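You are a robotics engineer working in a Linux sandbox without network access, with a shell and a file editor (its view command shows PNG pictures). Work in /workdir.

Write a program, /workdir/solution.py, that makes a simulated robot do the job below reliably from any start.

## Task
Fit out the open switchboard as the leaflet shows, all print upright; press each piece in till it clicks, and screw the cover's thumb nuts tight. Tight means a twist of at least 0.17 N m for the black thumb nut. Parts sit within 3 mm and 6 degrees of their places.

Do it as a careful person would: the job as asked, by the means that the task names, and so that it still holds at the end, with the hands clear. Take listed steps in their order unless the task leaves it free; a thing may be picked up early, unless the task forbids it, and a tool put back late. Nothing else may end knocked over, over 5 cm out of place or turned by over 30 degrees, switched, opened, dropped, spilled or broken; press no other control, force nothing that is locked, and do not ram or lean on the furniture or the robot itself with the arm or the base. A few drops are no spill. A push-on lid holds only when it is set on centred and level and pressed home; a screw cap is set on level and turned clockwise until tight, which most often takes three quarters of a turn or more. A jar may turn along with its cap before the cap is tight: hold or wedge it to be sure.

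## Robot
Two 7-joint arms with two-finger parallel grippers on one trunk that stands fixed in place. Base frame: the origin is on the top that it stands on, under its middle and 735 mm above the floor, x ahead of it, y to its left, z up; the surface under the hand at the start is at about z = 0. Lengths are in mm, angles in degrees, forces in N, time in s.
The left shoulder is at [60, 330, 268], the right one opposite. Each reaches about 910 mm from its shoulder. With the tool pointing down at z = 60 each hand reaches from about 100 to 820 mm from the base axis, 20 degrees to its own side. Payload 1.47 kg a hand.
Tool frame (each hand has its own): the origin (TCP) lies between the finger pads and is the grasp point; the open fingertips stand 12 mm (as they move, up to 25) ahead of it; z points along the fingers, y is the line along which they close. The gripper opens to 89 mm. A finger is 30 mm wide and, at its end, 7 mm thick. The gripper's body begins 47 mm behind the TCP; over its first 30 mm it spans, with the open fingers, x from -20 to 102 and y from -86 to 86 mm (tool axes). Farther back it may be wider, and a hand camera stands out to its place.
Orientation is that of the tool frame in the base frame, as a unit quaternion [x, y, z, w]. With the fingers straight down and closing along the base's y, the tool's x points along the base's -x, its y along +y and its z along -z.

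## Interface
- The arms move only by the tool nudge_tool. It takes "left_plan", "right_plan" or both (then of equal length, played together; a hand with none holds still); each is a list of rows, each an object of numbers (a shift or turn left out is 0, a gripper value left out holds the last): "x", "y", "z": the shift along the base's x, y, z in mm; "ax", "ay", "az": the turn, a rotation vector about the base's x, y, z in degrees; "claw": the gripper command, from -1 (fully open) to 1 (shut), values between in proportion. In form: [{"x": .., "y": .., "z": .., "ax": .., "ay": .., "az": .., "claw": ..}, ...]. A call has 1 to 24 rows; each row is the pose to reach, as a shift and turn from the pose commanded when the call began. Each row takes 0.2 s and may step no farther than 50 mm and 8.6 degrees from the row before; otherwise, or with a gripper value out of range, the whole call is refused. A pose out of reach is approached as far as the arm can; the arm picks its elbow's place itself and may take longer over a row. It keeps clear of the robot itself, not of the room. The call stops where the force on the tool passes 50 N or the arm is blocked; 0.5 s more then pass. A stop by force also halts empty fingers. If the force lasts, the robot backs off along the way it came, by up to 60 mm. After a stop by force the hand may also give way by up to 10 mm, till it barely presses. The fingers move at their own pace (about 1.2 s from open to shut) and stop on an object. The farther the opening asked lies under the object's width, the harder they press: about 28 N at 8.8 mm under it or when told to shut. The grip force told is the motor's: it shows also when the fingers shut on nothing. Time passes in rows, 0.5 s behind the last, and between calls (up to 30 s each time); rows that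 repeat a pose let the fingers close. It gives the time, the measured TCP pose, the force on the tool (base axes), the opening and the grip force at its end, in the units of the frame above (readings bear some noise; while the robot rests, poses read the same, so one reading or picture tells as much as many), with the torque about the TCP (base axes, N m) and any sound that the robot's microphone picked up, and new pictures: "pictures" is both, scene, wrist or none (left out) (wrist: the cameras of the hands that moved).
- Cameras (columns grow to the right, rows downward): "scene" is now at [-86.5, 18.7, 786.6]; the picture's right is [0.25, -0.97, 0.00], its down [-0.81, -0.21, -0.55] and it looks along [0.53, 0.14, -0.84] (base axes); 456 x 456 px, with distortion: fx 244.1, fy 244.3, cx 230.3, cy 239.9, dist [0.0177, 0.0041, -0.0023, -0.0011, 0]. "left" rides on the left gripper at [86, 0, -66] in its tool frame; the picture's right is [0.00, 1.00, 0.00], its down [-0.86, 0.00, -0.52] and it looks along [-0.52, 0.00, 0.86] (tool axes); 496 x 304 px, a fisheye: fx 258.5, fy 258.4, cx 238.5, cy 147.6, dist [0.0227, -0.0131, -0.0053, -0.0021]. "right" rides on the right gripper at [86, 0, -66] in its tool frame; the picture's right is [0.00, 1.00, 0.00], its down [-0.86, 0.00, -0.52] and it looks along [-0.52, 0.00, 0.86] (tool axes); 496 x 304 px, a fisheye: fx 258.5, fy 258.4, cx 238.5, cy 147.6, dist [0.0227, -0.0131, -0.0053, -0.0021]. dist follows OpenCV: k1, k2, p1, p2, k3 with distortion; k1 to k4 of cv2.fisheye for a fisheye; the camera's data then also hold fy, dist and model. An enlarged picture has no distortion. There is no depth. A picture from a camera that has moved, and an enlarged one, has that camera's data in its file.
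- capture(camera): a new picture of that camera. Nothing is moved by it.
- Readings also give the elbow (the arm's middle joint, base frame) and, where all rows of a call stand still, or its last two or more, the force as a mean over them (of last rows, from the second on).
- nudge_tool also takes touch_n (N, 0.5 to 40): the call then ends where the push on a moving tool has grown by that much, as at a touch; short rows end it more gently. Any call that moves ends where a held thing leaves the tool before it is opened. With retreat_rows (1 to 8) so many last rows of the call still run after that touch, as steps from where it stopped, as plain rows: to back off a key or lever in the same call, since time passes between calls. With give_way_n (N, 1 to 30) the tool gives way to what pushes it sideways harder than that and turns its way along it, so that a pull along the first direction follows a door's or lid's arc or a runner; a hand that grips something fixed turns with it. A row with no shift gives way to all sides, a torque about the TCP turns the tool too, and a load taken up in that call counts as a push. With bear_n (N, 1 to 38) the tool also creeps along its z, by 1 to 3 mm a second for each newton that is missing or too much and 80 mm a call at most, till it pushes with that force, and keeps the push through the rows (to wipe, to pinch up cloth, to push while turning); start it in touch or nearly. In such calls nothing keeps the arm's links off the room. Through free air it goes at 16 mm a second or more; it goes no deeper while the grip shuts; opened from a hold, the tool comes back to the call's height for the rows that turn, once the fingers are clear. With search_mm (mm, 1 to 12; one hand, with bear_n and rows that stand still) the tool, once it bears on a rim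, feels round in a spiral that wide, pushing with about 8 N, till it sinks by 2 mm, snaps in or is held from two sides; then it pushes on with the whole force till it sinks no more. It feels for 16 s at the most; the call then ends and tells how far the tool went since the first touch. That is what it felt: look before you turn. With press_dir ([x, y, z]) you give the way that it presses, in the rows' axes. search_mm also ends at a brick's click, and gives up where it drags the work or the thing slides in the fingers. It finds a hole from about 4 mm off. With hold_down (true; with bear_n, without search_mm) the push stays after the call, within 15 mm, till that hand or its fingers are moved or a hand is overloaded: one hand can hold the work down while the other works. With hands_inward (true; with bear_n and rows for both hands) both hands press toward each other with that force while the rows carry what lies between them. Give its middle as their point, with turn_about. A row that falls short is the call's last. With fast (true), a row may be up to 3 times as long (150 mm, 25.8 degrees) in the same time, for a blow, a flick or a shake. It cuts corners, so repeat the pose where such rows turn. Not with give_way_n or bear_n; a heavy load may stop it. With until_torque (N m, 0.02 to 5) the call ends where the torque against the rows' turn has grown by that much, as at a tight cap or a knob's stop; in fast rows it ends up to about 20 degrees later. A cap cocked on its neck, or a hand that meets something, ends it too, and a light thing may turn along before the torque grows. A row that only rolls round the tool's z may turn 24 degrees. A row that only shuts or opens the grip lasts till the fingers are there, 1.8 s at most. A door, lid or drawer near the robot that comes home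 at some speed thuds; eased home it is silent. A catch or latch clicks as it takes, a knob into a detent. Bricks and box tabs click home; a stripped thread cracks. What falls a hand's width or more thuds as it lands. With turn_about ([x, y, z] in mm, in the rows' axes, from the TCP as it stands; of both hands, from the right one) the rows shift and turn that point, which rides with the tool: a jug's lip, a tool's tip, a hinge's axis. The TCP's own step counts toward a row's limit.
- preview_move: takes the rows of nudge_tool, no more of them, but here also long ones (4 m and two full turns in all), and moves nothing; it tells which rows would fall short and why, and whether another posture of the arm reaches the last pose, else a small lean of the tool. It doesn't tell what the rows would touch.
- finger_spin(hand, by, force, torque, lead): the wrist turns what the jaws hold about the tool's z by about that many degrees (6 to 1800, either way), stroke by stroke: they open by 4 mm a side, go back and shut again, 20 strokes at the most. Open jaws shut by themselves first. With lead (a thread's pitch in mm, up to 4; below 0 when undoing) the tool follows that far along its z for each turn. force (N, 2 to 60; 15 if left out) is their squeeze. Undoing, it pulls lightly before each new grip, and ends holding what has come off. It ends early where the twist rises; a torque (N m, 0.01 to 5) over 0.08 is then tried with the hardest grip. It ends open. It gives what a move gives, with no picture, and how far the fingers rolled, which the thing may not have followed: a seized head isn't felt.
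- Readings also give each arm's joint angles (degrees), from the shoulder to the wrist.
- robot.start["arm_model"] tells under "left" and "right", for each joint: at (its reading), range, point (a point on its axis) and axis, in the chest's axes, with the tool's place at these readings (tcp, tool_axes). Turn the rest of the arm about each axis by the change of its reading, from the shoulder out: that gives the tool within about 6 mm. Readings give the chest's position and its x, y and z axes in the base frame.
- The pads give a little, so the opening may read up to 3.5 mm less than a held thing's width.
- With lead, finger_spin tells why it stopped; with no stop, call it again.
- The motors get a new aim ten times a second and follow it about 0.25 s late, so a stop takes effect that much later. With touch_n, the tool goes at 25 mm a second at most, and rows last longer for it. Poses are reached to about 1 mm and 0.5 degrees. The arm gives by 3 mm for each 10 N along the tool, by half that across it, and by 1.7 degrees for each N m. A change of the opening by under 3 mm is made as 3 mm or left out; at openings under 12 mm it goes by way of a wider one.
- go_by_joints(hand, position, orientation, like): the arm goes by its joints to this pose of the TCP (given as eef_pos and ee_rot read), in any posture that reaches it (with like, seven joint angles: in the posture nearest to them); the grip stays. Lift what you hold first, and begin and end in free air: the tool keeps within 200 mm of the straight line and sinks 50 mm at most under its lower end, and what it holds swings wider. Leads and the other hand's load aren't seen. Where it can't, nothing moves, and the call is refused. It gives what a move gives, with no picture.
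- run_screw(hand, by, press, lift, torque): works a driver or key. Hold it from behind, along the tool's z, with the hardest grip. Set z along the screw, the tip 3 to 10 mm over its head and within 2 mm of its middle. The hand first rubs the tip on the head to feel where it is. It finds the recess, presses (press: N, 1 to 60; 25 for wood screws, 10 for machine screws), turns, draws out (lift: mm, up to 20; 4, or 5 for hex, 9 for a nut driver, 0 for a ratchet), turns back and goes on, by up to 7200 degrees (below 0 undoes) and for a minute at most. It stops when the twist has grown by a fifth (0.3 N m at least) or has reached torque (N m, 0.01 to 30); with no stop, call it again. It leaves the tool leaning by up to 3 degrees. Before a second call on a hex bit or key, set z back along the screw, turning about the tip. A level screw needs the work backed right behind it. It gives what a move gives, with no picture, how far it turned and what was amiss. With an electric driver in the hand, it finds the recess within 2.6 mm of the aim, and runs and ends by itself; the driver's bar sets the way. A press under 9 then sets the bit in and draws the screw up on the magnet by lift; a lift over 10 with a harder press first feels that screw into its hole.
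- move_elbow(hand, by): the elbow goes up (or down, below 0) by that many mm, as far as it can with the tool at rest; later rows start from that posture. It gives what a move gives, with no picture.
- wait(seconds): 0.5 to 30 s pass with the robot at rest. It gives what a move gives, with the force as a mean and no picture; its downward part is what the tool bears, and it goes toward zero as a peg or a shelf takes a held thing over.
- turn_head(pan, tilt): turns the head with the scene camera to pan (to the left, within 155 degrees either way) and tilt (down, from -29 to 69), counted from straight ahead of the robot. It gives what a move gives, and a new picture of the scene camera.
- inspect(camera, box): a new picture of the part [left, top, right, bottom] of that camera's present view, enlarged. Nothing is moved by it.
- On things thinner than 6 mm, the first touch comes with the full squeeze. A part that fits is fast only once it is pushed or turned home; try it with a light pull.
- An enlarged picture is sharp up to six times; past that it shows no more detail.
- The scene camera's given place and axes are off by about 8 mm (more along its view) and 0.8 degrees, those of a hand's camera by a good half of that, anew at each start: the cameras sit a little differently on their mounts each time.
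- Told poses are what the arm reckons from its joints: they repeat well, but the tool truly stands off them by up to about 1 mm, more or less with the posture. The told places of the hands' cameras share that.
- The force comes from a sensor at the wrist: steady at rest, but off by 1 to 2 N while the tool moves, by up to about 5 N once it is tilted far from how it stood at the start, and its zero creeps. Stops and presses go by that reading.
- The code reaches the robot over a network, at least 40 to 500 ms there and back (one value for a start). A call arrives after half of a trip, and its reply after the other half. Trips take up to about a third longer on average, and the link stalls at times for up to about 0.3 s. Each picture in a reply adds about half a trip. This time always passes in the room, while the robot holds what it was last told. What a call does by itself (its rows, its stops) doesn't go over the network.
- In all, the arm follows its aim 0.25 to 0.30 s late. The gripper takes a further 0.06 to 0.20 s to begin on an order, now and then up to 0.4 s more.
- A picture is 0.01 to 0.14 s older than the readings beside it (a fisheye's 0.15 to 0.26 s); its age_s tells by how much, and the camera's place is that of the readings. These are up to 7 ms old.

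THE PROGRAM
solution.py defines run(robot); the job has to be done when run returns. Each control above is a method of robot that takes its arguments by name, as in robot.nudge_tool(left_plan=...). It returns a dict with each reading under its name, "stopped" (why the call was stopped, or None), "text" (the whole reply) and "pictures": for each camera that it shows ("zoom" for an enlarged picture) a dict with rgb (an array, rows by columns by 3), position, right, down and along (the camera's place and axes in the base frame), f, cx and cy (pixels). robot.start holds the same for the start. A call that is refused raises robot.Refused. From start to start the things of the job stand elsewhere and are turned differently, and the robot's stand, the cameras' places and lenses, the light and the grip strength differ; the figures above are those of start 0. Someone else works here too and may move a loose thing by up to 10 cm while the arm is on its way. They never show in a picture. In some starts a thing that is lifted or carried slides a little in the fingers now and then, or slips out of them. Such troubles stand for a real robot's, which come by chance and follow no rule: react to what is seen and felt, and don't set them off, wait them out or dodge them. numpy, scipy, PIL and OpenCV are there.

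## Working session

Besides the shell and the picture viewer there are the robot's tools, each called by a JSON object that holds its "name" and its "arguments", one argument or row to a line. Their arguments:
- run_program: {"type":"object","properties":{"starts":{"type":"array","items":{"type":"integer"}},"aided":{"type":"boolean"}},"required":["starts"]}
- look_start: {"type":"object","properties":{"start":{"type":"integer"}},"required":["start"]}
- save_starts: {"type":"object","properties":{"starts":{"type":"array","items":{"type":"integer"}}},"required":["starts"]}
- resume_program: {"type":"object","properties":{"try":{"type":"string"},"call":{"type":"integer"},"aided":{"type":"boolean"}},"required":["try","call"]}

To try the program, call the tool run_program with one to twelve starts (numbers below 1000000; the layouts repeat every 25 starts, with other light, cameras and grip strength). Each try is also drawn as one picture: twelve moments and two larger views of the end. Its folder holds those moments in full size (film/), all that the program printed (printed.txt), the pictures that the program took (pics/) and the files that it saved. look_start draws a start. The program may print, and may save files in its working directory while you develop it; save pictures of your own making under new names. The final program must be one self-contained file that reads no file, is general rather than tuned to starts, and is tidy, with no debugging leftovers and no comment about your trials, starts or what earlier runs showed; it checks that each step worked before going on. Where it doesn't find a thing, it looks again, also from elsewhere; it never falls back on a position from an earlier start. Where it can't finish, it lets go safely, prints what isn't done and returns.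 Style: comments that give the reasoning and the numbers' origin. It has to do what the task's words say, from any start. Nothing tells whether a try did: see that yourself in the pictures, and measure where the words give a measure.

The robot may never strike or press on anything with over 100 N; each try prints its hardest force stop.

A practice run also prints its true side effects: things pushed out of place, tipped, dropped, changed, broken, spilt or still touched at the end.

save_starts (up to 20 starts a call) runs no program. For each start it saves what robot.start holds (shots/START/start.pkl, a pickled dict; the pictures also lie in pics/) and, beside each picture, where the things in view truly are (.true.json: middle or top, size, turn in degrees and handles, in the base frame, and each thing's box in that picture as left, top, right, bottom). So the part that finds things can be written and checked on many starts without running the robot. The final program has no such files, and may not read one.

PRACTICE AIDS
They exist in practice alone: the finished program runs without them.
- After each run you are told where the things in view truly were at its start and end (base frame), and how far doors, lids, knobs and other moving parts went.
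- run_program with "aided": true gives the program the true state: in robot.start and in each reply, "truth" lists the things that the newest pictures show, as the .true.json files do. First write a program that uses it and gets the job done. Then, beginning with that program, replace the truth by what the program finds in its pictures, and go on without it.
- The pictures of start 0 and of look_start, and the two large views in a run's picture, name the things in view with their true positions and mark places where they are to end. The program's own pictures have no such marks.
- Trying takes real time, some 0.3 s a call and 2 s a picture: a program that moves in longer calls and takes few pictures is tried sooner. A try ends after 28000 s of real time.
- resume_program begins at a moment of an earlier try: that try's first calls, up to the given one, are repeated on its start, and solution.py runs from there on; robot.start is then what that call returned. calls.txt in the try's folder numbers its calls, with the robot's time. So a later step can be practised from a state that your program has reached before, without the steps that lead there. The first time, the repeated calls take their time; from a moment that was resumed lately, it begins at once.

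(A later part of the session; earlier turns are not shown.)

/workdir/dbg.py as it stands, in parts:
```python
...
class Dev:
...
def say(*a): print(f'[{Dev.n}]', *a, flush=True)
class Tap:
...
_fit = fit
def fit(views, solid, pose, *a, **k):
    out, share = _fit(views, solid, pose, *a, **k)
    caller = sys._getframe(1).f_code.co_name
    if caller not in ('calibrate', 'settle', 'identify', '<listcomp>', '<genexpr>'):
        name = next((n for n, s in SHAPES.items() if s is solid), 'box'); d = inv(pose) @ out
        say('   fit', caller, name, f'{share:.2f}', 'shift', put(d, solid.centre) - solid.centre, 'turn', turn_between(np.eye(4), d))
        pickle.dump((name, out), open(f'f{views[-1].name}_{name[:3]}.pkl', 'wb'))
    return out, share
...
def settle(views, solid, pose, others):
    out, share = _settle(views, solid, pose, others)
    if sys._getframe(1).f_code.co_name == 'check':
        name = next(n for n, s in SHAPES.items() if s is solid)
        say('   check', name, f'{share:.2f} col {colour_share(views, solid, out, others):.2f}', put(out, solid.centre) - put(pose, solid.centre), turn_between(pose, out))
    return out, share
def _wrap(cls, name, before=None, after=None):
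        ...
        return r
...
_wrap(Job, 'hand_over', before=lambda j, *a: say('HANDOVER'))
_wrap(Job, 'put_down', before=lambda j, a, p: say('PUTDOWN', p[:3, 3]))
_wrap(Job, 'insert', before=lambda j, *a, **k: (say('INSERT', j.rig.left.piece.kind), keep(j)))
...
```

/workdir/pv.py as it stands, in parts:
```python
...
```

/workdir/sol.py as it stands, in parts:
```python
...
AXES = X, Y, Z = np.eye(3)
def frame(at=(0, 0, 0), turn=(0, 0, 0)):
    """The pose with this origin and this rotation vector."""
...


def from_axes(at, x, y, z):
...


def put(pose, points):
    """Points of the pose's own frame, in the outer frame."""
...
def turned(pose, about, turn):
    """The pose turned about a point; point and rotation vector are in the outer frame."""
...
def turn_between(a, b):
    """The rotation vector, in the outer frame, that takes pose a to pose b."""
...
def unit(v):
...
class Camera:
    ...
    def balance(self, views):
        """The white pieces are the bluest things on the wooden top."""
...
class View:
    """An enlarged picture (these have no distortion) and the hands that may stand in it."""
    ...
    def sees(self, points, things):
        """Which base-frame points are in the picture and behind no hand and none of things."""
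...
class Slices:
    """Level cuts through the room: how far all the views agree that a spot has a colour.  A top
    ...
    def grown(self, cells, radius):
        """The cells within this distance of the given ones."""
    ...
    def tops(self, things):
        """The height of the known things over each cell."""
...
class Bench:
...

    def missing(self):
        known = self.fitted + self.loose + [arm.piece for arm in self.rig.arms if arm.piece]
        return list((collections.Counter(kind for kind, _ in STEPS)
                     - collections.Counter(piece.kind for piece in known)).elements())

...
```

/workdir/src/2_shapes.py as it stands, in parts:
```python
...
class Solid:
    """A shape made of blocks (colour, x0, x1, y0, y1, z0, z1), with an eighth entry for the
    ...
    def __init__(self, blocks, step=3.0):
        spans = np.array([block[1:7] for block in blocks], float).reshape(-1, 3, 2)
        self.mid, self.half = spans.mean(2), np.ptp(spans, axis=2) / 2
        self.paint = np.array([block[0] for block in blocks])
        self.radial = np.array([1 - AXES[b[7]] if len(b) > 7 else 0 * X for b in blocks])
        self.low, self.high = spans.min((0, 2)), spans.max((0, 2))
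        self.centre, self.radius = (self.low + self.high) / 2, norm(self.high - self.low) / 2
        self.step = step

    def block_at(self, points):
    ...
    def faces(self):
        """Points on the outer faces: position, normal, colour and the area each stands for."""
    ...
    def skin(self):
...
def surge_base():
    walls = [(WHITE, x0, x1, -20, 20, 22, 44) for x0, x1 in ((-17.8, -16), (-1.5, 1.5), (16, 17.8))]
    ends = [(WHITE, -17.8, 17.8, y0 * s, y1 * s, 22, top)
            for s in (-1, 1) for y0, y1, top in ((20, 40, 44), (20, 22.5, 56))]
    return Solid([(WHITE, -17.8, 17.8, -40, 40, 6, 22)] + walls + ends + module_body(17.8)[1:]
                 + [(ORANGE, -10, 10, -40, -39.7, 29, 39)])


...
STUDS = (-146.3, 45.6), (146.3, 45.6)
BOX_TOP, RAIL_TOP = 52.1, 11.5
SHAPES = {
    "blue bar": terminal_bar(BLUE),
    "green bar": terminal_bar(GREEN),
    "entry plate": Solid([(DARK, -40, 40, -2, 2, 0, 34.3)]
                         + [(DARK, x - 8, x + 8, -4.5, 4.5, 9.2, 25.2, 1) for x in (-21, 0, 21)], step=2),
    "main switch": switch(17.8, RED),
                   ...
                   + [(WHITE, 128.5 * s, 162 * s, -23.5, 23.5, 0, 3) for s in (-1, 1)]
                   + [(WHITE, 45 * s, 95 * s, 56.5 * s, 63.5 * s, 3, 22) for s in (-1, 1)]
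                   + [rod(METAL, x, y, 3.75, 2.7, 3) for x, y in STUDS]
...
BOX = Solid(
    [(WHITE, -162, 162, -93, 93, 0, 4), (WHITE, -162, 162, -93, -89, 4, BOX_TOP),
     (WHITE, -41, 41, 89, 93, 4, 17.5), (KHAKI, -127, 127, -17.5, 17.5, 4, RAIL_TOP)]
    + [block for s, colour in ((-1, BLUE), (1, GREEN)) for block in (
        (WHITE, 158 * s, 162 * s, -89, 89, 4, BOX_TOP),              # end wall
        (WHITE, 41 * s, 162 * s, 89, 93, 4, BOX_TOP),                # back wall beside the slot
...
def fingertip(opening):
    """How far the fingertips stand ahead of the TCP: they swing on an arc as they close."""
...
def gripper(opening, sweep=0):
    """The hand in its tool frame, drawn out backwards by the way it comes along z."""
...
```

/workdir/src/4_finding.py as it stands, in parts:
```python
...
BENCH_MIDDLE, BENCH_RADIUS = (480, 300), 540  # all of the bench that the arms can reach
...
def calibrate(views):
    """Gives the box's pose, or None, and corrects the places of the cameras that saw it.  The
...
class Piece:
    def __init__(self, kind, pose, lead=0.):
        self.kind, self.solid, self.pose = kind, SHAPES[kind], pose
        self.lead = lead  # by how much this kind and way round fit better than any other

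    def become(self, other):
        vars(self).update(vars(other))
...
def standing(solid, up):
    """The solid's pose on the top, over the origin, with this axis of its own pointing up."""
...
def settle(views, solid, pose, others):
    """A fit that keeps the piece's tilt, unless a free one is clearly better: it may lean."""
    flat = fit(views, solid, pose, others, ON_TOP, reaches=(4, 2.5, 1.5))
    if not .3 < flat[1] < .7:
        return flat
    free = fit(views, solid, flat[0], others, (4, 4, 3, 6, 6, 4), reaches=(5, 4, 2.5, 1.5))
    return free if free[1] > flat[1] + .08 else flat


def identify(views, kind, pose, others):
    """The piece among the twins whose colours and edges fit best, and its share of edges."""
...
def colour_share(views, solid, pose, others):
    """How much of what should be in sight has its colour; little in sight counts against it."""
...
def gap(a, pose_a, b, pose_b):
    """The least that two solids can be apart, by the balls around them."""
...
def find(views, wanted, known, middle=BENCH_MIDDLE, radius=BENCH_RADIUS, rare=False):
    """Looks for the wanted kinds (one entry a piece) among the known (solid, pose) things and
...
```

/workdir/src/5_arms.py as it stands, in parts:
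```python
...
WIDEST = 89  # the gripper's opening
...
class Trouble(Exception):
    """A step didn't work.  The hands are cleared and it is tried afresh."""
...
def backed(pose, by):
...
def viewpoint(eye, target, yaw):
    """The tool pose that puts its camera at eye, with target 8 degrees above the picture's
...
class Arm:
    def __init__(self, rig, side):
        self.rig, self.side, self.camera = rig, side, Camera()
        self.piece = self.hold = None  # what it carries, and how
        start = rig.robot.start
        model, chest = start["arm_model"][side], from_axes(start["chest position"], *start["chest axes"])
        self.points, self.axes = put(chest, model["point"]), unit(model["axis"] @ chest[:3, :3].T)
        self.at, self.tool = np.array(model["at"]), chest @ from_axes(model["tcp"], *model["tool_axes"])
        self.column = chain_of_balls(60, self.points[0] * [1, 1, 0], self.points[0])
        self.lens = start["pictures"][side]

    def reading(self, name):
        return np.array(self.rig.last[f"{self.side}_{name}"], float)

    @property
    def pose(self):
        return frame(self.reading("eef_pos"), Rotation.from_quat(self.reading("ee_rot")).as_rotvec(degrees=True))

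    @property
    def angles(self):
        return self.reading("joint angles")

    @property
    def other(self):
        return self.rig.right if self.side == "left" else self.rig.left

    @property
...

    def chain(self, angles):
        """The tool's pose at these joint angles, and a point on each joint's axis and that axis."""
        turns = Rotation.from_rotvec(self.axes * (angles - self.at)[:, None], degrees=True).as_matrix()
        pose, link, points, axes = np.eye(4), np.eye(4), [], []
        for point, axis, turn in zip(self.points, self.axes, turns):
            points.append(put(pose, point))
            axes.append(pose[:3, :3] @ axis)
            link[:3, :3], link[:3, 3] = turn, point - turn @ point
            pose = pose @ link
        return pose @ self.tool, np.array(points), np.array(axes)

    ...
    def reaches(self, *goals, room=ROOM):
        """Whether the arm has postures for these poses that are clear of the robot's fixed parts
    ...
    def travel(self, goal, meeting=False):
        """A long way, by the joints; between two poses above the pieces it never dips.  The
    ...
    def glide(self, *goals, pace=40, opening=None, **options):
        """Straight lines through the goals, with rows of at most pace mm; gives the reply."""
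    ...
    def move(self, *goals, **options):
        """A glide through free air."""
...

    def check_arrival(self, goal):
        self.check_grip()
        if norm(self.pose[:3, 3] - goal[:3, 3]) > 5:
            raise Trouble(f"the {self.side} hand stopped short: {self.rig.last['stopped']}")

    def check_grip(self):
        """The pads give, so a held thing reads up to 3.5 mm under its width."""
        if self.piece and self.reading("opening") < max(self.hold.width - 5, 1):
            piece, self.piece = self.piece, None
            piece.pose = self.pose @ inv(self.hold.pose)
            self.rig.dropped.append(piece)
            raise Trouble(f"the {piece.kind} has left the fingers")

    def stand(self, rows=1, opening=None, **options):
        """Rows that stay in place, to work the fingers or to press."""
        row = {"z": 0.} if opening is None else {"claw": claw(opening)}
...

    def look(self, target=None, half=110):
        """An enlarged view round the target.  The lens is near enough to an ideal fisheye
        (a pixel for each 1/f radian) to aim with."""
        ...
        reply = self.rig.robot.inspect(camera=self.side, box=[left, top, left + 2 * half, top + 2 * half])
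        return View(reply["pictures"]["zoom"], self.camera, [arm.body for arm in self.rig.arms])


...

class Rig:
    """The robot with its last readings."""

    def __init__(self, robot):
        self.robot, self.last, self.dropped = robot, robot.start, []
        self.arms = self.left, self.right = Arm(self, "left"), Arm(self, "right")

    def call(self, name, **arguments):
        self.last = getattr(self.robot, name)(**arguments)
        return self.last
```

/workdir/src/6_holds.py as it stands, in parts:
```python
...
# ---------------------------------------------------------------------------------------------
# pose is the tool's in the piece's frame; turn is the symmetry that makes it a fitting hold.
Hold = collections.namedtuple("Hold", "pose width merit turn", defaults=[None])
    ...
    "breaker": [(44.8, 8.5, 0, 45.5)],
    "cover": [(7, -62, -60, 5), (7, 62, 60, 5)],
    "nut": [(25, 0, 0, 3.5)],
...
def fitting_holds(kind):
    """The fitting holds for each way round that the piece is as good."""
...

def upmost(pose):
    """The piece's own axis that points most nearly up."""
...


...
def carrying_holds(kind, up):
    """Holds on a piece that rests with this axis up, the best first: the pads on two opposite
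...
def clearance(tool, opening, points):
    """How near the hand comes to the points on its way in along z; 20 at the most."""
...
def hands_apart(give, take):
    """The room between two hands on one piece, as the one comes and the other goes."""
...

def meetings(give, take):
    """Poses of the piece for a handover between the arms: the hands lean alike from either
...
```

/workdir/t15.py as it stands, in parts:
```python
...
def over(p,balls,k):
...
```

View /workdir/v/a.png

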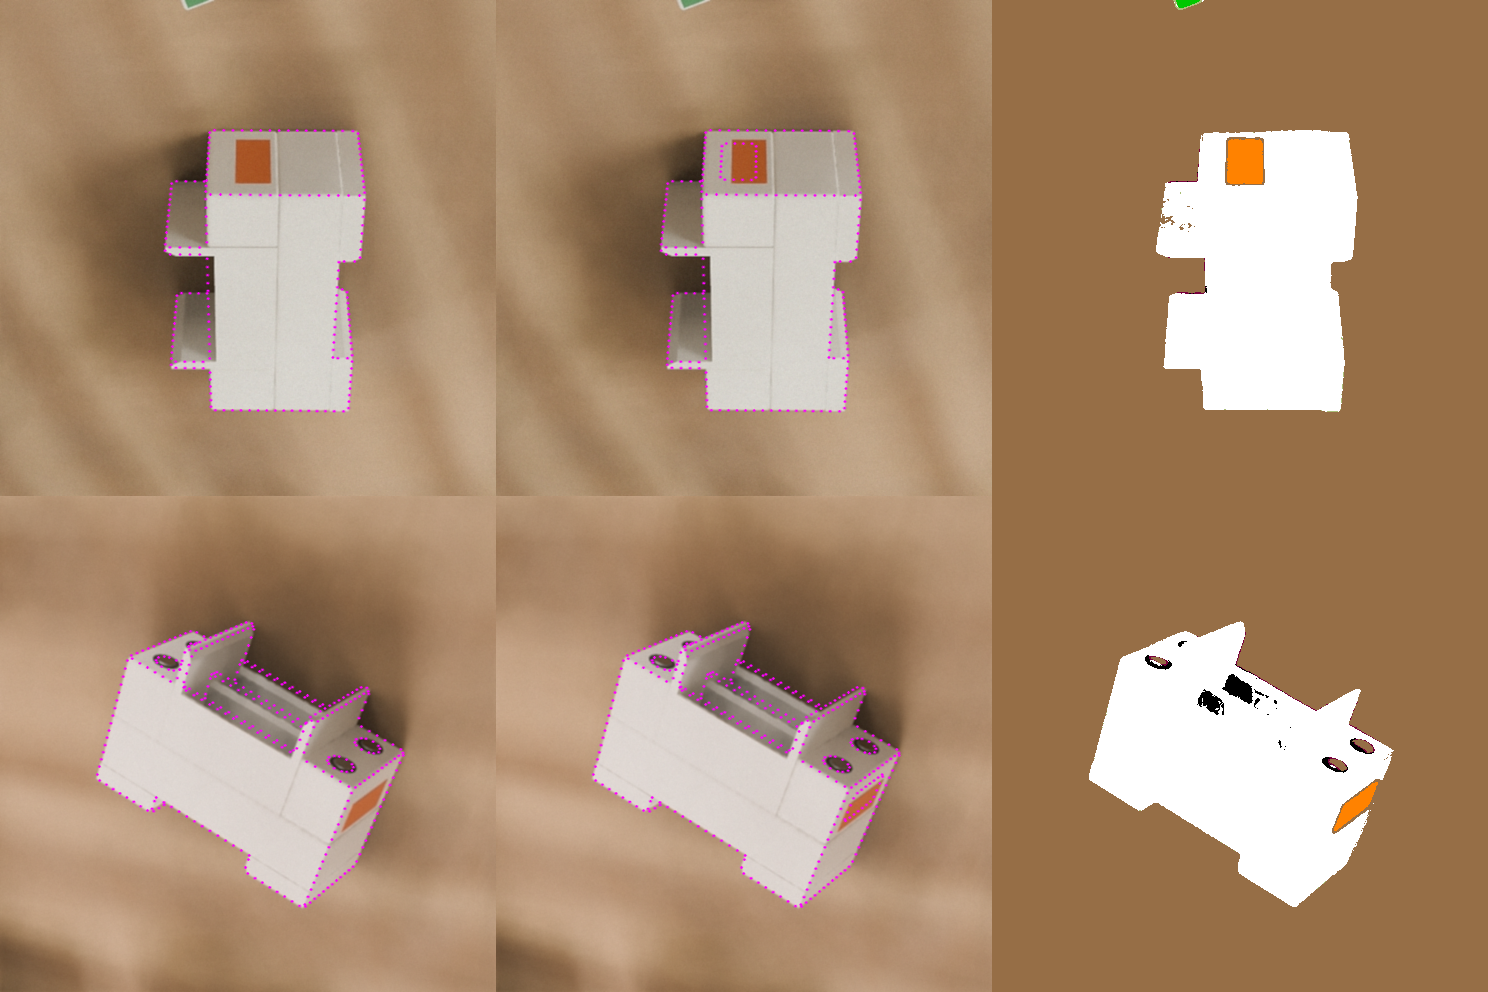

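```bash
cd /workdir
python3 - <<'E'
import re
def sub(f,a,b,n=1):
    s=open(f).read(); assert a in s,(f,a); open(f,'w').write(s.replace(a,b) if n==0 else s.replace(a,b,n))
f='src/2_shapes.py'
sub(f,"(ORANGE, -10, 10, -40, -39.7, 29, 39)","(ORANGE, -11.8, 11.8, -40, -39.7, 26.1, 36)")
sub(f,"(WHITE, x0, x1, -20, 20, 22, 44) for","(WHITE, x0, x1, -20, 20, 22, 42) for")
sub(f,"56.5 * s, 63.5 * s, 3, 22)","56 * s, 64 * s, 3, 22)")
sub(f,"        self.step = step\n","        self.blocks, self.step = blocks, step\n")
f='src/4_finding.py'
sub(f,'''    """A fit that keeps the piece's tilt, unless a free one is clearly better: it may lean."""''','''    """A fit that keeps the piece's tilt, unless a free one is clearly better: it may lean.  One
    view alone doesn't tell that."""''')
sub(f,"    if not .3 < flat[1] < .7:","    if len(views) == 1 or not .3 < flat[1] < .7:")
f='src/5_arms.py'
sub(f,"        self.piece = self.hold = None  # what it carries, and how\n","        self.piece = self.hold = None  # what it carries, and how\n        self.reaching = False  # whether the hand is in among things, and must first back out\n")
sub(f,'''    def check_arrival(self, goal):
        self.check_grip()
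''','''    def check_arrival(self, goal):
''')
s=open(f).read()
a=s.index('    def check_grip(self):'); b=s.index('    def stand(self')
s=s[:a]+'''    def has_lost_piece(self):
        """The pads give, so a held thing reads up to 3.5 mm under its width."""
        return self.piece and (self.reading("opening") < max(self.hold.width - 4, 1) or self.reading("grasp_force") < 5)

'''+s[b:]
a=s.index('class Rig:')
s=s[:a]+'''class Rig:
    """The robot with its last readings."""

    def __init__(self, robot):
        self.robot, self.last = robot, robot.start
        self.arms = self.left, self.right = Arm(self, "left"), Arm(self, "right")
        self.clicks = 0
        self.doubts = []  # places where things may no longer be as they were seen

    def call(self, name, **arguments):
        self.last = getattr(self.robot, name)(**arguments)
        self.clicks += "snap" in (self.last.get("heard") or "")
        for arm in self.arms:
            if arm.has_lost_piece():
                kind, (_, pose) = arm.piece.kind, arm.load
                self.doubts.append(put(pose, arm.piece.solid.centre))
                arm.piece, arm.reaching = None, True
                raise Trouble(f"the {kind} has left the fingers")
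        return self.last
'''
s=s.replace('''    def chain(self, angles):''','''    @property
    def load(self):
        return self.piece.solid, self.pose @ inv(self.hold.pose)

    def chain(self, angles):''')
s=s.replace('''        return View(reply["pictures"]["zoom"], self.camera, [arm.body for arm in self.rig.arms])''','''        return View(reply["pictures"]["zoom"], self.camera, [arm.body for arm in self.rig.arms])''')
open(f,'w').write(s)

f='src/6_holds.py'
sub(f,'"cover": [(7, -62, -60, 5), (7, 62, 60, 5)],','"cover": [(8, -62, -60, 4), (8, 62, 60, 4)],')
s=open(f).read()
a=s.index('def meetings(')
s=s[:a]+'''def meetings(solid, give, take):
    """Poses of the piece for a handover between the arms: the hands lean alike from either
    side, well in from the bench's edge and just above anything on it."""
    across, down = unit(take.pose[:3, 2] - give.pose[:3, 2]), take.pose[:3, 2] + give.pose[:3, 2]
    parts = [(solid, np.eye(4))] + [(gripper(round(hold.width)), hold.pose) for hold in (give, take)]
    for down in [unit(down)] if norm(down) > .1 else [take.pose[:3, 0], -take.pose[:3, 0]]:
        level = inv(from_axes(take.pose[:3, 3], np.cross(across, down), -across, -down))
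        height = CARRYING - min(lowest(part, level @ pose) for part, pose in parts)
        for (x, y), yaw in itertools.product(((360, 110), (400, 70), (450, 100)), (0, -20, 20)):
            yield frame((x, y, height), Z * yaw) @ level
'''
s=s.replace('''def upmost(pose):''','''def lowest(solid, pose):
    return put(pose, solid.skin)[:, 2].min()


def upmost(pose):''')
s=s.replace('''# pose is the tool's in the piece's frame;''','''CARRYING = 100  # the height of a load's underside: the tallest pieces stand 80 high
# pose is the tool's in the piece's frame;''')
open(f,'w').write(s)
E
cat > src/7_bench.py <<'E'
# ---------------------------------------------------------------------------------------------
# What is where on the bench.
# ---------------------------------------------------------------------------------------------
def on_rail(slot, z=5.5):
    """The rail has 14 slots of 18 mm, numbered from the left as in the leaflet."""
    return 18 * (slot - 7.5), 0, z


# The leaflet's steps 2 to 9: each piece and its seat in the box's frame.
STEPS = [("blue bar", (-85, 64.4, 25.3)), ("green bar", (85, 64.4, 25.3)),
         ("entry plate", (0, 91, 17.5)),
         ("main switch", on_rail(1.5)), ("leakage switch", on_rail(3.5)), ("surge base", on_rail(5.5)),
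         ("cartridge", (-44.75, 0, 27.5)), ("cartridge", (-27.25, 0, 27.5)),
         *((f"{colour} breaker", on_rail(slot))
           for slot, colour in enumerate(("green", "green", "blue", "yellow", "blue", "yellow"), 7)),
         ("cover", (0, 0, BOX_TOP)),
         *(("nut", (*stud, BOX_TOP + 3)) for stud in STUDS),
         ("blank", on_rail(13, BOX_TOP - 5)), ("blank", on_rail(14, BOX_TOP - 5))]

# Views that cover the bench at least twice over, from differing sides: eye, target and yaw, in
# a frame along the bench, which runs at 45 degrees past the left shoulder.
ALONG_BENCH = frame(turn=Z * 45)
SURVEY = {
    "left": [((830, -50, 420), (930, -110), -45), ((830, -80, 440), (640, -100), -110),
             ((760, -230, 450), (760, -230), -190), ((640, 30, 440), (620, -120), -200),
             ((620, -100, 450), (620, -100), 135), ((560, -260, 450), (560, -230), 135),
             ((370, -270, 450), (350, -220), 135), ((400, -110, 450), (380, -30), 135)],
    "right": [((180, -290, 440), (200, -220), 0), ((190, -130, 440), (230, -10), 0),
              ((370, -160, 400), (620, -100), 30), ((450, -250, 430), (620, -100), -30)],
}
SURE = .08  # the lead from which a piece's kind and way round count as settled


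@functools.cache
def board(*steps):
    """The box with these pieces in their seats."""
    return Solid(BOX.blocks + [(block[0], *(block[1:7] + np.repeat(at, 2)), *block[7:])
                               for kind, at in steps for block in SHAPES[kind].blocks], step=4)


class Bench:
    def __init__(self, rig):
        self.rig, self.box, self.fitted, self.loose = rig, None, [], []
        self.slices = self.top = self.strange = None

    @property
    def known(self):
        return [(board(*self.fitted), self.box)] + [piece.body for piece in self.loose]

    def things(self, near, *but):
        """The known (solid, pose) things that may be in the way of a hand at this point."""
        things = self.known[:1] + [piece.body for piece in self.loose if piece not in but]
        return [(solid, pose) for solid, pose in things
                if norm((put(pose, solid.centre) - near)[:2]) < solid.radius + 170]

    def points(self, near, *but):
        return np.vstack([np.zeros((0, 3))] + [put(pose, solid.skin) for solid, pose in self.things(near, *but)])

    def missing(self):
        known = self.loose + [arm.piece for arm in self.rig.arms if arm.piece]
        return list((collections.Counter(step[0] for step in STEPS if step not in self.fitted)
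                     - collections.Counter(piece.kind for piece in known)).elements())

    def survey(self):
        views = []
        for arm in self.rig.arms:
            own = []
            for eye, target, yaw in SURVEY[arm.side]:
                arm.travel(viewpoint(put(ALONG_BENCH, eye), put(ALONG_BENCH, (*target, 0)), yaw))
                own.append(arm.look())
            if arm.camera.white is None:
                arm.camera.balance(own)
            views += own
        first = self.box is None
        if first:
            self.find_box(views)
        self.check(views)
        self.search(views, BENCH_MIDDLE, BENCH_RADIUS, rare=not first)
        self.map_out(views)
        self.rig.doubts.clear()

    def find_box(self, views):
        """Nearer views of the box are added till both cameras are calibrated on it."""
        box = calibrate(views)
        if box is None:
            raise Trouble("the switchboard isn't in sight")
        views = list(views)
        for arm in reversed(self.rig.arms):
            poses = itertools.islice(self.viewpoints(arm, box[:3, 3], 330, 20), 3)
            views += self.look_from([(arm, pose) for pose in poses], box[:3, 3], 130)
        self.box = calibrate(views)
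        if self.box is None or not all(arm.camera.calibrated for arm in self.rig.arms):
            self.box = None
            raise Trouble("the views of the switchboard don't agree")

    def viewpoints(self, arm, target, distance, lean, bearings=(180, 300, 60, 240, 0, 120)):
        """Poses in reach that look down at the target from these sides, leaning more if need be."""
        for lean, bearing in itertools.product((lean, lean + 20), bearings):
            eye = put(frame(target, Z * bearing) @ frame(turn=Y * lean), Z * distance)
            for yaw in (180, 120, 240):
                pose = viewpoint(eye, target, bearing + yaw)
                if arm.reaches(pose, room=40) and (self.strange is None or clearance(pose, WIDEST, self.strange) > 5):
                    yield pose
                    break

    def look_from(self, poses, target, half):
        views = []
        for arm, pose in poses:
            arm.travel(pose)
            views.append(arm.look(target, half))
        return views

    def look_around(self, place):
        """Brings the map up to date round a place where something fell or was moved."""
        target, poses = np.r_[place[:2], 20], []
        for bearing in range(np.random.default_rng(int(self.rig.last["time_s"])).integers(72), 360, 72):
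            sides = bearing, bearing + 24, bearing - 24
            poses += itertools.islice(((arm, pose) for arm in self.rig.arms
                                       for pose in self.viewpoints(arm, target, 380, 20, sides)), 1)
        views = self.look_from(sorted(poses, key=lambda pair: pair[0].side), target, 115)
        self.rig.doubts = [doubt for doubt in self.rig.doubts if norm((doubt - place)[:2]) > 60]
        count = len(self.rig.doubts)
        self.check(views)
        self.search(views, target, 260, rare=True)
        self.rig.doubts = [doubt for k, doubt in enumerate(self.rig.doubts)
                           if self.missing() and (k < count or norm((doubt - place)[:2]) > 60)]

    def check(self, views, target=None):
        """Fits the loose pieces to new views.  One that isn't there any more has to be sought."""
        for piece in list(self.loose):
            others, spots = self.things(piece.centre, piece), put(piece.pose, piece.solid.skin[::11])
            if piece is not target and max((view.sees(spots, others).mean() for view in views), default=0) < .75:
                continue  # too little of it is in sight
            pose, edges = settle(views, *piece.body, others)
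            colours = colour_share(views, piece.solid, pose, others)
            if edges > .5 and colours > .65:
                piece.pose = pose
            elif piece is target or edges < .35 or colours < .5:
                self.loose.remove(piece)
                self.rig.doubts.append(piece.centre)

    def search(self, views, middle, radius, rare):
        """The cover comes first: it is large, and its parts look like other white pieces."""
        for first in (True, False):
            wanted = [kind for kind in self.missing() if (kind == "cover") == first]
            if wanted and views:
                self.loose += find(views, wanted, self.known, middle, radius, rare)

    def map_out(self, views):
        """Whatever is large and neither bare top nor known may be a leaflet, which leans back by
        half its height.  So such parts get points that rise at that slope from their border."""
        self.slices = slices = Slices(views, BENCH_MIDDLE, BENCH_RADIUS)
        self.top = slices.bare | slices.grown(slices.tops(self.known) > 0, 20)
        large = slices.grown(~slices.grown(self.top, 40), 40)
        depth = cv2.distanceTransform(np.uint8(large), cv2.DIST_L2, 5)[::3, ::3] * slices.CELL
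        rows, columns = np.nonzero((depth > 0) & (depth < 130))
        self.strange = np.c_[slices.corner + 3 * slices.CELL * np.c_[columns, rows], 20 + 2 * depth[rows, columns]]

    def make_sure(self, piece):
        """Labels and windows show only from the piece's own ends, so it is looked at from there."""
        ends = [piece.pose[:2, axis] * side for axis in ((1, 2) if piece.kind == "surge base" else (2, 1))
                for side in (1, -1) if abs(piece.pose[2, axis]) < .7]
        views = []
        for x, y in ends:
            if piece.lead > SURE:
                break
            bearing = np.degrees(np.arctan2(y, x))
            poses = ((arm, pose) for arm in reversed(self.rig.arms)
                     for pose in self.viewpoints(arm, piece.centre, 380, 35, (bearing, bearing - 35, bearing + 35)))
            views += self.look_from(itertools.islice(poses, 1), piece.centre, 50)
            seen, edges = identify(views, piece.kind, piece.pose, self.things(piece.centre, piece))
            if edges > .45:
                piece.become(seen)
        piece.examined = True
E
git -C /workdir init -q 2>/dev/null; cp src/8_job.py /tmp/8_job_old.py
cat > src/8_planner.py <<'E'
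# ---------------------------------------------------------------------------------------------
# Choosing how to get a piece into the left hand.
# ---------------------------------------------------------------------------------------------
Grasp = collections.namedtuple("Grasp", "score arm piece hold opening")


def hover(tool):
    """The pose, back along the tool's z, where the fingertips are above everything."""
    return backed(tool, max((CARRYING + 10 - put(tool, Z * 24)[2]) / max(-tool[2, 2], .5), 70))


def raised(solid, pose):
    """The shift that lifts a thing to where it is carried."""
    return frame(Z * max(CARRYING - lowest(solid, pose), 25 * (lowest(solid, pose) < CARRYING - 10)))


def best_of(grasps):
    return max(filter(None, grasps), key=lambda grasp: grasp.score, default=None)


class Planner:
    def __init__(self, bench):
        self.bench, self.rig = bench, bench.rig
        self.failed = []  # tool poses that didn't work out

    def rate(self, arm, piece, hold, points):
        """The grasp with this hold, or None if the arm can't reach it or the hand has no room."""
        tool = piece.pose @ hold.pose
        if lowest(gripper(round(hold.width)), tool) < .5 \
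                or not arm.reaches(tool, hover(tool), raised(*piece.body) @ tool) \
                or clearance(tool, hold.width, points) < 1:
            return None
        # A wide opening forgives more; a narrow one fits between neighbours.
        room, opening = max((min(clearance(tool, opening, points), (opening - hold.width) / 2), opening)
                            for opening in (min(hold.width + gap, WIDEST) for gap in (7, 14)))
        if room < 1:
            return None
        score = hold.merit + min(room, 5) / 5 - (clearance(tool, opening, self.bench.strange) < 3) \
            - sum(norm(tool[:3, 3] - other[:3, 3]) < 12 and norm(turn_between(tool, other)) < 15
                  for other in self.failed)
        return Grasp(score, arm, piece, hold, opening)

    def best(self, arm, piece, holds, but, suits=lambda hold: True):
        """The best grasp among the holds that suit what is to follow, or None."""
        best, points = None, self.bench.points(piece.centre, piece, *but)
        for hold in holds:
            if best and best.score > hold.merit + .8:
                break  # the holds come best first, and room adds 1 at the most
            grasp = self.rate(arm, piece, hold, points)
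            if grasp and (not best or grasp.score > best.score) and suits(hold):
                best = grasp
        return best

    def seats(self, kind, hold):
        """Whether the left arm can bring this hold to the next seat for that kind."""
        seat = self.bench.seat(kind)
        tool = seat @ inv(hold.turn) @ hold.pose
        return self.rig.left.reaches(tool, raised(SHAPES[kind], seat) @ tool)

    def handover(self, piece, give):
        """The left hand's hold and the piece's pose for taking it from the right one, or None."""
        left, right = self.rig.arms
        takes = [(hands_apart(give, take), take) for take in fitting_holds(piece.kind)
                 if take.pose[:3, 2] @ give.pose[:3, 2] < .5 and self.seats(piece.kind, take)]
        for room, take in sorted(takes, key=lambda option: -min(option[0], 6) / 6 - option[1].merit):
            for pose in meetings(piece.solid, give, take) if room > 2 else ():
                if all(arm.reaches(pose @ hold.pose, backed(pose @ hold.pose, 90))
                       for arm, hold in ((left, take), (right, give))):
                    return take, pose
        return None

    def to_fit(self, piece, *but):
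        """A grasp by the left hand to fit the piece with, else one by the right to hand it over."""
        left, right = self.rig.arms
        upright = [hold for hold in fitting_holds(piece.kind) if (piece.pose @ hold.pose)[2, 2] < -.8]
        if upright:
            return self.best(left, piece, upright, but, lambda hold: self.seats(piece.kind, hold))
        return self.best(right, piece, carrying_holds(piece.kind, upmost(piece.pose)), but,
                         lambda hold: self.handover(piece, hold))

    def to_carry(self, piece, *but):
        holds = carrying_holds(piece.kind, upmost(piece.pose)) if piece.kind != "cover" else []
        return best_of(self.best(arm, piece, holds, but) for arm in self.rig.arms)

    def next_grasp(self, pieces):
        """The way to one of these pieces: a grasp to fit it with, else one to move it to a better
        place, else one to clear a neighbour away."""
        grasp = best_of(map(self.to_fit, pieces))
        if not grasp or grasp.score < .3:
            grasp = best_of([grasp, *map(self.to_carry, pieces)])
        if grasp:
            return grasp
        near = sorted(((gap(*piece.body, *other.body), piece, other) for piece in pieces for other in self.bench.loose
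                       if other is not piece and gap(*piece.body, *other.body) < 50), key=lambda pair: pair[0])
        movable = [(piece, grasp) for _, piece, other in near if (grasp := self.to_carry(other))]
        for piece, grasp in movable:
            if self.to_fit(piece, grasp.piece) or self.to_carry(piece, grasp.piece):
                return grasp
        if not movable:
            raise Trouble(f"there is no room to take the {pieces[0].kind}")
        return movable[0][1]

    def free_place(self, arm):
        """A pose on the open top where the arm can set its piece down, if possible one from
        where the piece can go on to its seat."""
        bench, slices, piece, hold = self.bench, self.bench.slices, arm.piece, arm.hold
        if piece.kind == "cover":
            return piece.pose  # no other place is as sure to be large enough
        room = cv2.distanceTransform(np.uint8(bench.top & (slices.tops(bench.known) == 0)), cv2.DIST_L2, 5)
        room = room[::12, ::12] * slices.CELL
        rows, columns = np.nonzero(room > piece.solid.radius + 8)
        spots = np.c_[slices.corner + 12 * slices.CELL * np.c_[columns, rows], np.zeros(len(rows))]
        # Both arms reach the ground straight ahead of the robot best.  Where the piece came
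        # from it was in the way, or in a bad place.
        merit = np.minimum(room[rows, columns], 80) - norm(spots - (370, 80, 0), axis=1) / 5
        for place in [piece.centre] + [tool[:3, 3] for tool in self.failed]:
            merit -= np.maximum(100 - norm((spots - place)[:, :2], axis=1), 0)
        rest, second_best = steadiest(piece, hold), None
        for spot in spots[np.argsort(-merit)[:25]]:
            points = bench.points(spot)
            for yaw in range(0, 360, 60):
                there = Piece(piece.kind, frame(spot, Z * yaw) @ rest)
                down = self.rate(arm, there, hold, points)
                if down and down.score > hold.merit + .5:
                    again = self.to_fit(there)
                    if again and again.score > .6:
                        return there.pose
                    second_best = second_best or there
        if not second_best:
            raise Trouble(f"there is no place to set the {piece.kind} down")
        return second_best.pose


def steadiest(piece, hold):
    """The resting pose that is low and leaves the hand upright; never one on a lever."""
    ups = [*AXES, -X, -Y] + [-Z] * (not piece.kind.endswith(("switch", "breaker")))
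    return min((standing(piece.solid, up) for up in ups),
               key=lambda rest: (rest @ hold.pose)[2, 2] + put(rest, piece.solid.centre)[2] / 100)
E
rm src/8_job.py
cat > src/9_job.py <<'E'
# ---------------------------------------------------------------------------------------------
# The work.
# ---------------------------------------------------------------------------------------------
TOUCH = 8  # the readings wander by 2 N while the tool moves
IN_HAND = 4, .5, 4, 1, 5, 1  # the pads centre a piece and square it to their faces
MOVES = 30  # for one piece; a plain one takes three
# How high above its seat a piece is lined up, just clear of what guides it in; and how far to
# the free side it comes down till then, past its neighbour.
ENTRY = {"bar": (10, 0), "plate": (39, 0), "switch": (10, 3), "base": (10, 3), "breaker": (10, 3),
         "cartridge": (38, 0), "cover": (23, 0), "nut": (14, 0), "blank": (14, 1)}


class Job:
    def __init__(self, robot):
        self.rig = Rig(robot)
        self.bench = Bench(self.rig)
        self.planner = Planner(self.bench)

    def work(self):
        """Fits the pieces in the leaflet's order, and stops at one that can't be fitted."""
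        for step in STEPS:
            self.planner.failed.clear()
            self.surveys = self.misfits = 0
            for _ in range(MOVES):
                if step in self.bench.fitted or self.surveys > 3:
                    break
                try:
                    self.advance(step)
                except Trouble as trouble:
                    print(f"At the {step[0]}: {trouble}.")
            if step not in self.bench.fitted:
                return

    def advance(self, step):
        """One move towards fitting a piece; which one depends only on how things stand now."""
        bench, planner, (left, right) = self.bench, self.planner, self.rig.arms
        for arm in self.rig.arms:
            self.withdraw(arm)
        pieces = [piece for piece in bench.loose if piece.kind == step[0]]
        if left.piece and left.hold.turn is not None:
            self.insert(step)
        elif right.piece and right.piece.kind == step[0] and (meeting := planner.handover(right.piece, right.hold)):
            self.hand_over(*meeting)
        elif left.piece or right.piece:
            self.put_down(left if left.piece else right)
        elif self.rig.doubts:
            bench.look_around(self.rig.doubts.pop())
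        elif not pieces:
            self.surveys += 1
            bench.survey()
        else:
            grasp = planner.next_grasp(pieces)
            if grasp.piece in pieces and grasp.piece.lead < SURE and not grasp.piece.examined:
                bench.make_sure(grasp.piece)
            else:
                self.pick(grasp)

    def withdraw(self, arm):
        """Out from among things: a full hand goes straight up, an empty one back along its fingers."""
        if not arm.reaching:
            return
        arm.reaching = False
        if arm.piece:
            arm.move(raised(*arm.load) @ arm.pose, pace=25)
        else:
            if arm.reading("grasp_force") > 5:
                arm.stand(opening=arm.reading("opening") + 9)
            arm.glide(hover(arm.pose))

    def sight(self, arm, view):
        """Measures how the piece sits in the fingers.  It may have slid down or swung round the
        line between the pads, so the fit is begun from such poses too."""
        (solid, expected), tool = arm.load, arm.pose
        pads, options = put(tool, Z * (fingertip(arm.hold.width) - 8)), []
        for swing, slide in itertools.product((0, -12, 12, -24, 24), (0, 8)):
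            start = frame(-Z * slide) @ turned(expected, pads, tool[:3, 1] * swing)
            pose, edges = fit([view], solid, start, loose=IN_HAND, axes=tool)
            moved = norm(put(pose, solid.skin[::9]) - put(expected, solid.skin[::9]), axis=1).mean()
            options.append((edges + colour_share([view], solid, pose, []) - min(moved, 6) / 50, edges, pose))
        _, edges, pose = max(options, key=lambda option: option[0])
        if edges > .4:
            arm.hold = arm.hold._replace(pose=inv(pose) @ tool)

    def reach_in(self, arm, *goals):
        arm.reaching = True
        self.rig.doubts.append(goals[-1][:3, 3])
        arm.move(*goals, touch_n=TOUCH)

    def grip(self, arm, piece, hold):
        arm.stand(opening=0)
        if not max(hold.width - 4, 1) < arm.reading("opening") < hold.width + 2:
            raise Trouble(f"the fingers stopped at {arm.reading('opening')} mm on the {piece.kind}")
        self.rig.doubts.pop()
        if hold.turn is not None:  # from here on the piece is counted the way round it is fitted
            piece.pose = piece.pose @ hold.turn
            hold = hold._replace(pose=inv(hold.turn) @ hold.pose, turn=np.eye(4))
        arm.piece, arm.hold, arm.taken = piece, hold, hold.pose

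    def let_go(self, arm):
        arm.piece, arm.reaching = None, True
        arm.stand(opening=arm.hold.width + 9)
        self.withdraw(arm)

    def pick(self, grasp):
        """Takes the piece, unless a look from above shows that things have changed."""
        _, arm, piece, hold, opening = grasp
        planned = piece.pose @ hold.pose
        self.planner.failed.append(planned)
        arm.travel(hover(planned))
        arm.stand(opening=opening)
        self.bench.check([arm.look(piece.centre)], piece)
        tool = piece.pose @ hold.pose
        if self.rig.doubts or norm(tool[:3, 3] - planned[:3, 3]) > 6 or norm(turn_between(tool, planned)) > 8:
            return
        self.reach_in(arm, hover(tool), tool)
        self.grip(arm, piece, hold)
        self.bench.loose.remove(piece)
        self.planner.failed.pop()

    def hand_over(self, take, pose):
        left, right = self.rig.arms
        piece = right.piece
        right.travel(pose @ right.hold.pose)
        left.travel(backed(pose @ take.pose, 90), meeting=True)
        left.stand(opening=take.width + 12)
        self.sight(right, left.look(put(pose, piece.solid.centre), 70))
        tool = right.load[1] @ take.pose
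        if hands_apart(right.hold, take) < .5 or norm(turn_between(tool, left.pose)) > 15:
            raise Trouble(f"the {piece.kind} has slid in the fingers")
        self.reach_in(left, backed(tool, 60), tool)
        self.grip(left, piece, take)
        left.reaching = False
        self.let_go(right)

    def put_down(self, arm):
        piece = arm.piece
        self.sight(arm, arm.look(arm.pose[:3, 3], 130))
        pose = self.planner.free_place(arm)
        tool = pose @ arm.hold.pose
        self.planner.failed.append(tool)
        arm.travel(raised(piece.solid, pose) @ tool)
        arm.reaching = True
        arm.glide(frame(-Z * 3) @ tool, touch_n=4)
        if (arm.pose - tool)[2, 3] > 4:
            self.sight(arm, arm.look(arm.pose[:3, 3], 130))
            if lowest(*arm.load) > lowest(piece.solid, pose) + 5:
                self.rig.doubts.append(tool[:3, 3])
                raise Trouble(f"something is under the {piece.kind}")
        self.planner.failed.pop()
        piece.pose = frame((arm.pose - tool)[:3, 3] * [1, 1, 0]) @ pose
        self.bench.loose.append(piece)
        self.let_go(arm)

    def aim(self, seat, box):
        """The tool pose that seats the piece, and the box's pose, from a view that shows both: so
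        the errors of arm and camera largely cancel."""
        arm, bench = self.rig.left, self.bench
        view = arm.look(put(seat, Z * 40), 130)
        self.sight(arm, view)
        self.check_hold()
        box, _ = fit([view], board(*bench.fitted), box, [arm.load], loose=(1.5, 1.5, .4, .05, .05, .2), reaches=(2.5, 1.5))
        return box @ inv(bench.box) @ seat @ arm.hold.pose, box

    def check_hold(self):
        """A little sliding is made up for; after more, the piece is set down and taken afresh."""
        arm = self.rig.left
        slid = inv(arm.taken) @ arm.hold.pose
        if norm(put(slid, Z * 20) - Z * 20) > 6 or norm(turn_between(np.eye(4), slid)) > 9 or self.misfits > 2:
            arm.hold, self.misfits = arm.hold._replace(turn=None), 0
            raise Trouble(f"the {arm.piece.kind} sits badly in the fingers")

    def insert(self, step):
        arm, bench, kind = self.rig.left, self.bench, step[0]
        piece, seat, clicks = arm.piece, bench.seat(kind), self.rig.clicks
        above = raised(piece.solid, seat)
        if kind == "cover":
            self.sight(arm, arm.look(put(arm.load[1], (0, 0, 0)), 150))
            self.check_hold()
            if norm(turn_between(arm.load[1], seat)) > 30:
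                # Half way, and to the front, so that its corners swing clear of the leaflet.
                now = arm.load[1]
                half = turned(now, now[:3, 3], turn_between(now, seat) / 2)
                arm.travel(frame(((above @ seat) - now)[:3, 3] / 2 - 50 * seat[:3, 1]) @ half @ arm.hold.pose)
        arm.travel(above @ seat @ arm.hold.pose)
        tool, box = self.aim(seat, bench.box)
        height, side = ENTRY[kind.split()[-1]]
        entry, aside = frame(Z * height), frame(seat[:3, 0] * side)
        self.misfits += 1
        arm.reaching = True
        arm.move(above @ aside @ tool, entry @ aside @ tool, entry @ tool, touch_n=TOUCH)
        tool, box = self.aim(seat, box)
        arm.move(entry @ tool, touch_n=TOUCH)
        arm.glide(frame(-Z * 2) @ tool, touch_n=5)
        if kind == "nut":
            self.screw(tool)
        else:
            self.press(tool, clicks)
        bench.fitted.append(step)
        self.let_go(arm)
        view = arm.look(put(seat, Z * 20), 130)
        fit([view], piece.solid, seat, [(board(*bench.fitted[:-1]), bench.box)], loose=(3, 3, 3, 3, 3, 3))

    def press(self, tool, clicks):
        arm = self.rig.left
        if (arm.pose - tool)[2, 3] > 4:
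            arm.stand(12, bear_n=8, search_mm=2)
            if (arm.pose - tool)[2, 3] > 4:
                raise Trouble(f"the {arm.piece.kind} has met something on its way in")
        for force in (10, 20, 30, 36)[:1 if arm.piece.kind == "cover" else 4]:
            if self.rig.clicks == clicks:
                arm.stand(8, bear_n=force, give_way_n=2)
        arm.stand(8, bear_n=1, give_way_n=1)
        if self.rig.clicks == clicks and arm.piece.kind != "cover":
            here = arm.pose
            pulled = arm.glide(frame(Z * 6) @ here, touch_n=4, pace=1)["stopped"]
            arm.glide(here, touch_n=5)
            if not pulled and arm.piece.kind != "entry plate":
                raise Trouble(f"the {arm.piece.kind} didn't click")

    def screw(self, tool):
        arm = self.rig.left
        arm.stand(5, bear_n=3, give_way_n=2)
        arm.piece = None
        for _ in range(4):
            r = self.rig.call("finger_spin", hand="left", by=1080, force=20, torque=.25, lead=1)
            print(r["text"][:200], '...', r["text"][-400:])
            if r["stopped"]:
                break


def run(robot):
    Job(robot).work()
E
python3 - <<'E'
def sub(f,a,b,n=1):
    s=open(f).read(); assert a in s,(f,a); open(f,'w').write(s.replace(a,b,n))
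sub('/workdir/src/7_bench.py','''    def missing(self):''','''    def seat(self, kind):
        """The pose of the next empty seat for this kind."""
        return self.box @ frame(next(step[1] for step in STEPS if step[0] == kind and step not in self.fitted))

    def missing(self):''')
sub('/workdir/src/4_finding.py','''fit better than any other
''','''fit better than any other
        self.examined = False  # whether it has been looked at from its ends for that
''')
sub('/workdir/src/5_arms.py','''        self.piece = self.hold = None  # what it carries, and how
''','''        self.piece = self.hold = self.taken = None  # what it carries, how, and the tool's pose on it at first
''')
s=open('/workdir/dbg.py').read()
a=s.index("_wrap(Job, 'put_down'")
s=s[:a]+'''_wrap(Job, 'put_down', before=lambda j, a: say('PUTDOWN'))
_wrap(Bench, 'look_around', before=lambda b, p: say('LOOKAROUND', p))
_wrap(Bench, 'survey', before=lambda b: say('SURVEY'))
_wrap(Job, 'insert', before=lambda j, *a, **k: say('INSERT', j.rig.left.piece.kind, f'real {time.time() - Dev.t0:.0f} cpu {time.process_time():.0f}'))
_wrap(Job, 'advance', before=lambda j, s: keep(j))
def _sighted(j, r, t, arm, view):
    d = inv(arm.taken) @ arm.hold.pose; S, pose = arm.load
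    say('   sight', arm.piece.kind, f'{_fit([view], S, pose, loose=[.01] * 6, reaches=(1.5,))[1]:.2f} col {colour_share([view], S, pose, []):.2f} tool on piece', put(d, Z * 20) - Z * 20, turn_between(np.eye(4), d))
    pickle.dump((arm.piece.kind, pose), open(f'f{view.name}_hand.pkl', 'wb'))
_wrap(Job, 'sight', after=_sighted)
def keep(job):
    b = job.bench; P = lambda p: p and (p.kind, p.pose, p.lead, p.examined)
    if b.top is None: return
    st = job.rig.robot.start
    if not os.path.exists('start.pkl'): pickle.dump({k: v for k, v in st.items() if k in ('arm_model', 'chest position', 'chest axes', 'pictures')}, open('start.pkl', 'wb'))
    state = dict(n=Dev.n, box=b.box, fitted=b.fitted, loose=[P(p) for p in b.loose], doubts=job.rig.doubts, failed=job.planner.failed,
                 cams=[vars(a.camera) for a in job.rig.arms], held=[(P(a.piece), a.hold and tuple(a.hold), a.taken, a.reaching) for a in job.rig.arms], top=np.packbits(b.top), strange=b.strange.astype(np.float16),
                 last={k: v for k, v in job.rig.last.items() if k not in ('pictures', 'arm_model')})
    pickle.dump(state, open(f's{Dev.n:04d}.pkl', 'wb'))
def restore(robot, path, offline=False):
    state = pickle.load(open(path, 'rb')); last = state['last'] if offline else robot.start
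    robot.start = pickle.load(open(os.path.dirname(path) + '/start.pkl', 'rb')); job = Job(robot); job.rig.last = last; b = job.bench
    def P(t):
        if t: p = Piece(*t[:3]); p.examined = t[3]; return p
    Dev.n = state['n']; Dev.box = b.box = state['box']; b.fitted = state['fitted']; b.loose = [P(t) for t in state['loose']]; job.rig.doubts = state['doubts']
    for a, c, (p, h, t, r) in zip(job.rig.arms, state['cams'], state['held']):
        vars(a.camera).update(c); a.piece = P(p); a.hold = h and Hold(*h); a.taken = t; a.reaching = r
    b.slices = Slices([], BENCH_MIDDLE, BENCH_RADIUS); n = b.slices.count
    b.top = np.unpackbits(state['top'])[:n * n].reshape(n, n) > 0; b.strange = state['strange'].astype(float)
    return job
_print = print
def print(*a, **k):
    if a and str(a[0]).startswith('At the'): _print(f'[{Dev.n}] TROUBLE', *a, flush=True)
    else: _print(*a, **k)
'''
s=s.replace("if caller not in ('calibrate', 'settle', 'identify', '<listcomp>', '<genexpr>'):","if caller not in ('calibrate', 'settle', 'identify', '<listcomp>', '<genexpr>', 'sight'):")
s=s.replace("""    if sys._getframe(1).f_code.co_name == 'check':
        name""","""    if sys._getframe(1).f_code.co_name == 'check' and (share < .6 or norm(out - pose) > 3):
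        name""")
open('/workdir/dbg.py','w').write(s)
E
cat > x1.py <<'E'
def run(robot):
    robot = Tap(robot)
    job = Job(robot)
    try: job.work()
    except Exception: traceback.print_exc(file=sys.stdout)
    print(' ' * 1500); print('fitted', len(job.bench.fitted))
E
cat > x3.py <<'E'
def run(robot):
    robot = Tap(robot)
    job = Job(robot)
    try:
        job.bench.survey()
        keepers = STEPS[2:3] + STEPS[14:]
        rest = [s for s in STEPS if s not in keepers]
        STEPS[:] = keepers + rest
        for step in keepers:
            job.surveys = job.misfits = 0
            for _ in range(14):
                if step in job.bench.fitted: break
                try: job.advance(step)
                except Trouble as t: print('At the', step[0], t)
            else: break
    except Exception: traceback.print_exc(file=sys.stdout)
    print(' ' * 1500); print('fitted', len(job.bench.fitted))
E
./build.sh x3.py; python3 -c "
import time,solution as s
t=time.time();b=s.board(*s.STEPS);print(len(b.mid),len(b.edges[0]),len(b.faces[0]),time.time()-t)"; cat t14.py
```

```text
140 7274 35620 0.9794256687164307
from tv import *
class R: pass
for s in map(int,sys.argv[1:]):
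    rb=R(); rb.start=pickle.load(open(f'shots/{s}/start.pkl','rb'))
    job=Job(rb); b=job.bench; pl=job.planner
    V,c,b.box=loadcal(f'runs/012_start{s}' if s<12 else 'runs/011_start19')
    b.loose=[Piece(k,p) for k,p in pickle.load(open(f'v/found{s}.pkl','rb'))]
    b.map_out(V)
    print('==',s,len(b.strange),[len(list(b.viewpoints(a,b.box[:3,3],330,20))) for a in job.rig.arms])
    for kind,at in STEPS:
        t=time.time();seat=b.box@frame(at)
        ps=[p for p in b.loose if p.kind==kind]
        gs=[pl.to_fit(p,seat) for p in ps];tag='fit'
        if not any(gs): gs=[pl.to_carry(p) for p in ps];tag='carry'
        if any(gs):
            g=max(filter(None,gs),key=lambda g:g.score);p=g.piece
            if tag=='carry':
                p.up=upmost(p.pose);f=pl.free_place(g.arm,p,g.hold,seat);tag+=str(None if f is None else f[:3,3].round())
            if tag!='fit' or g.score<.9 or time.time()-t>2: print(f'{kind:15}',tag,g.arm.side,p.centre.round(),f'score {g.score:.2f} merit {g.hold.merit:.2f} w',g.hold.width,g.opening,round(time.time()-t,1))
        else: p=ps[0];print(kind,'NONE',p.centre.round(),round(time.time()-t,1))
        b.loose.remove(p);p.pose=seat;b.fitted.append(p)
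```

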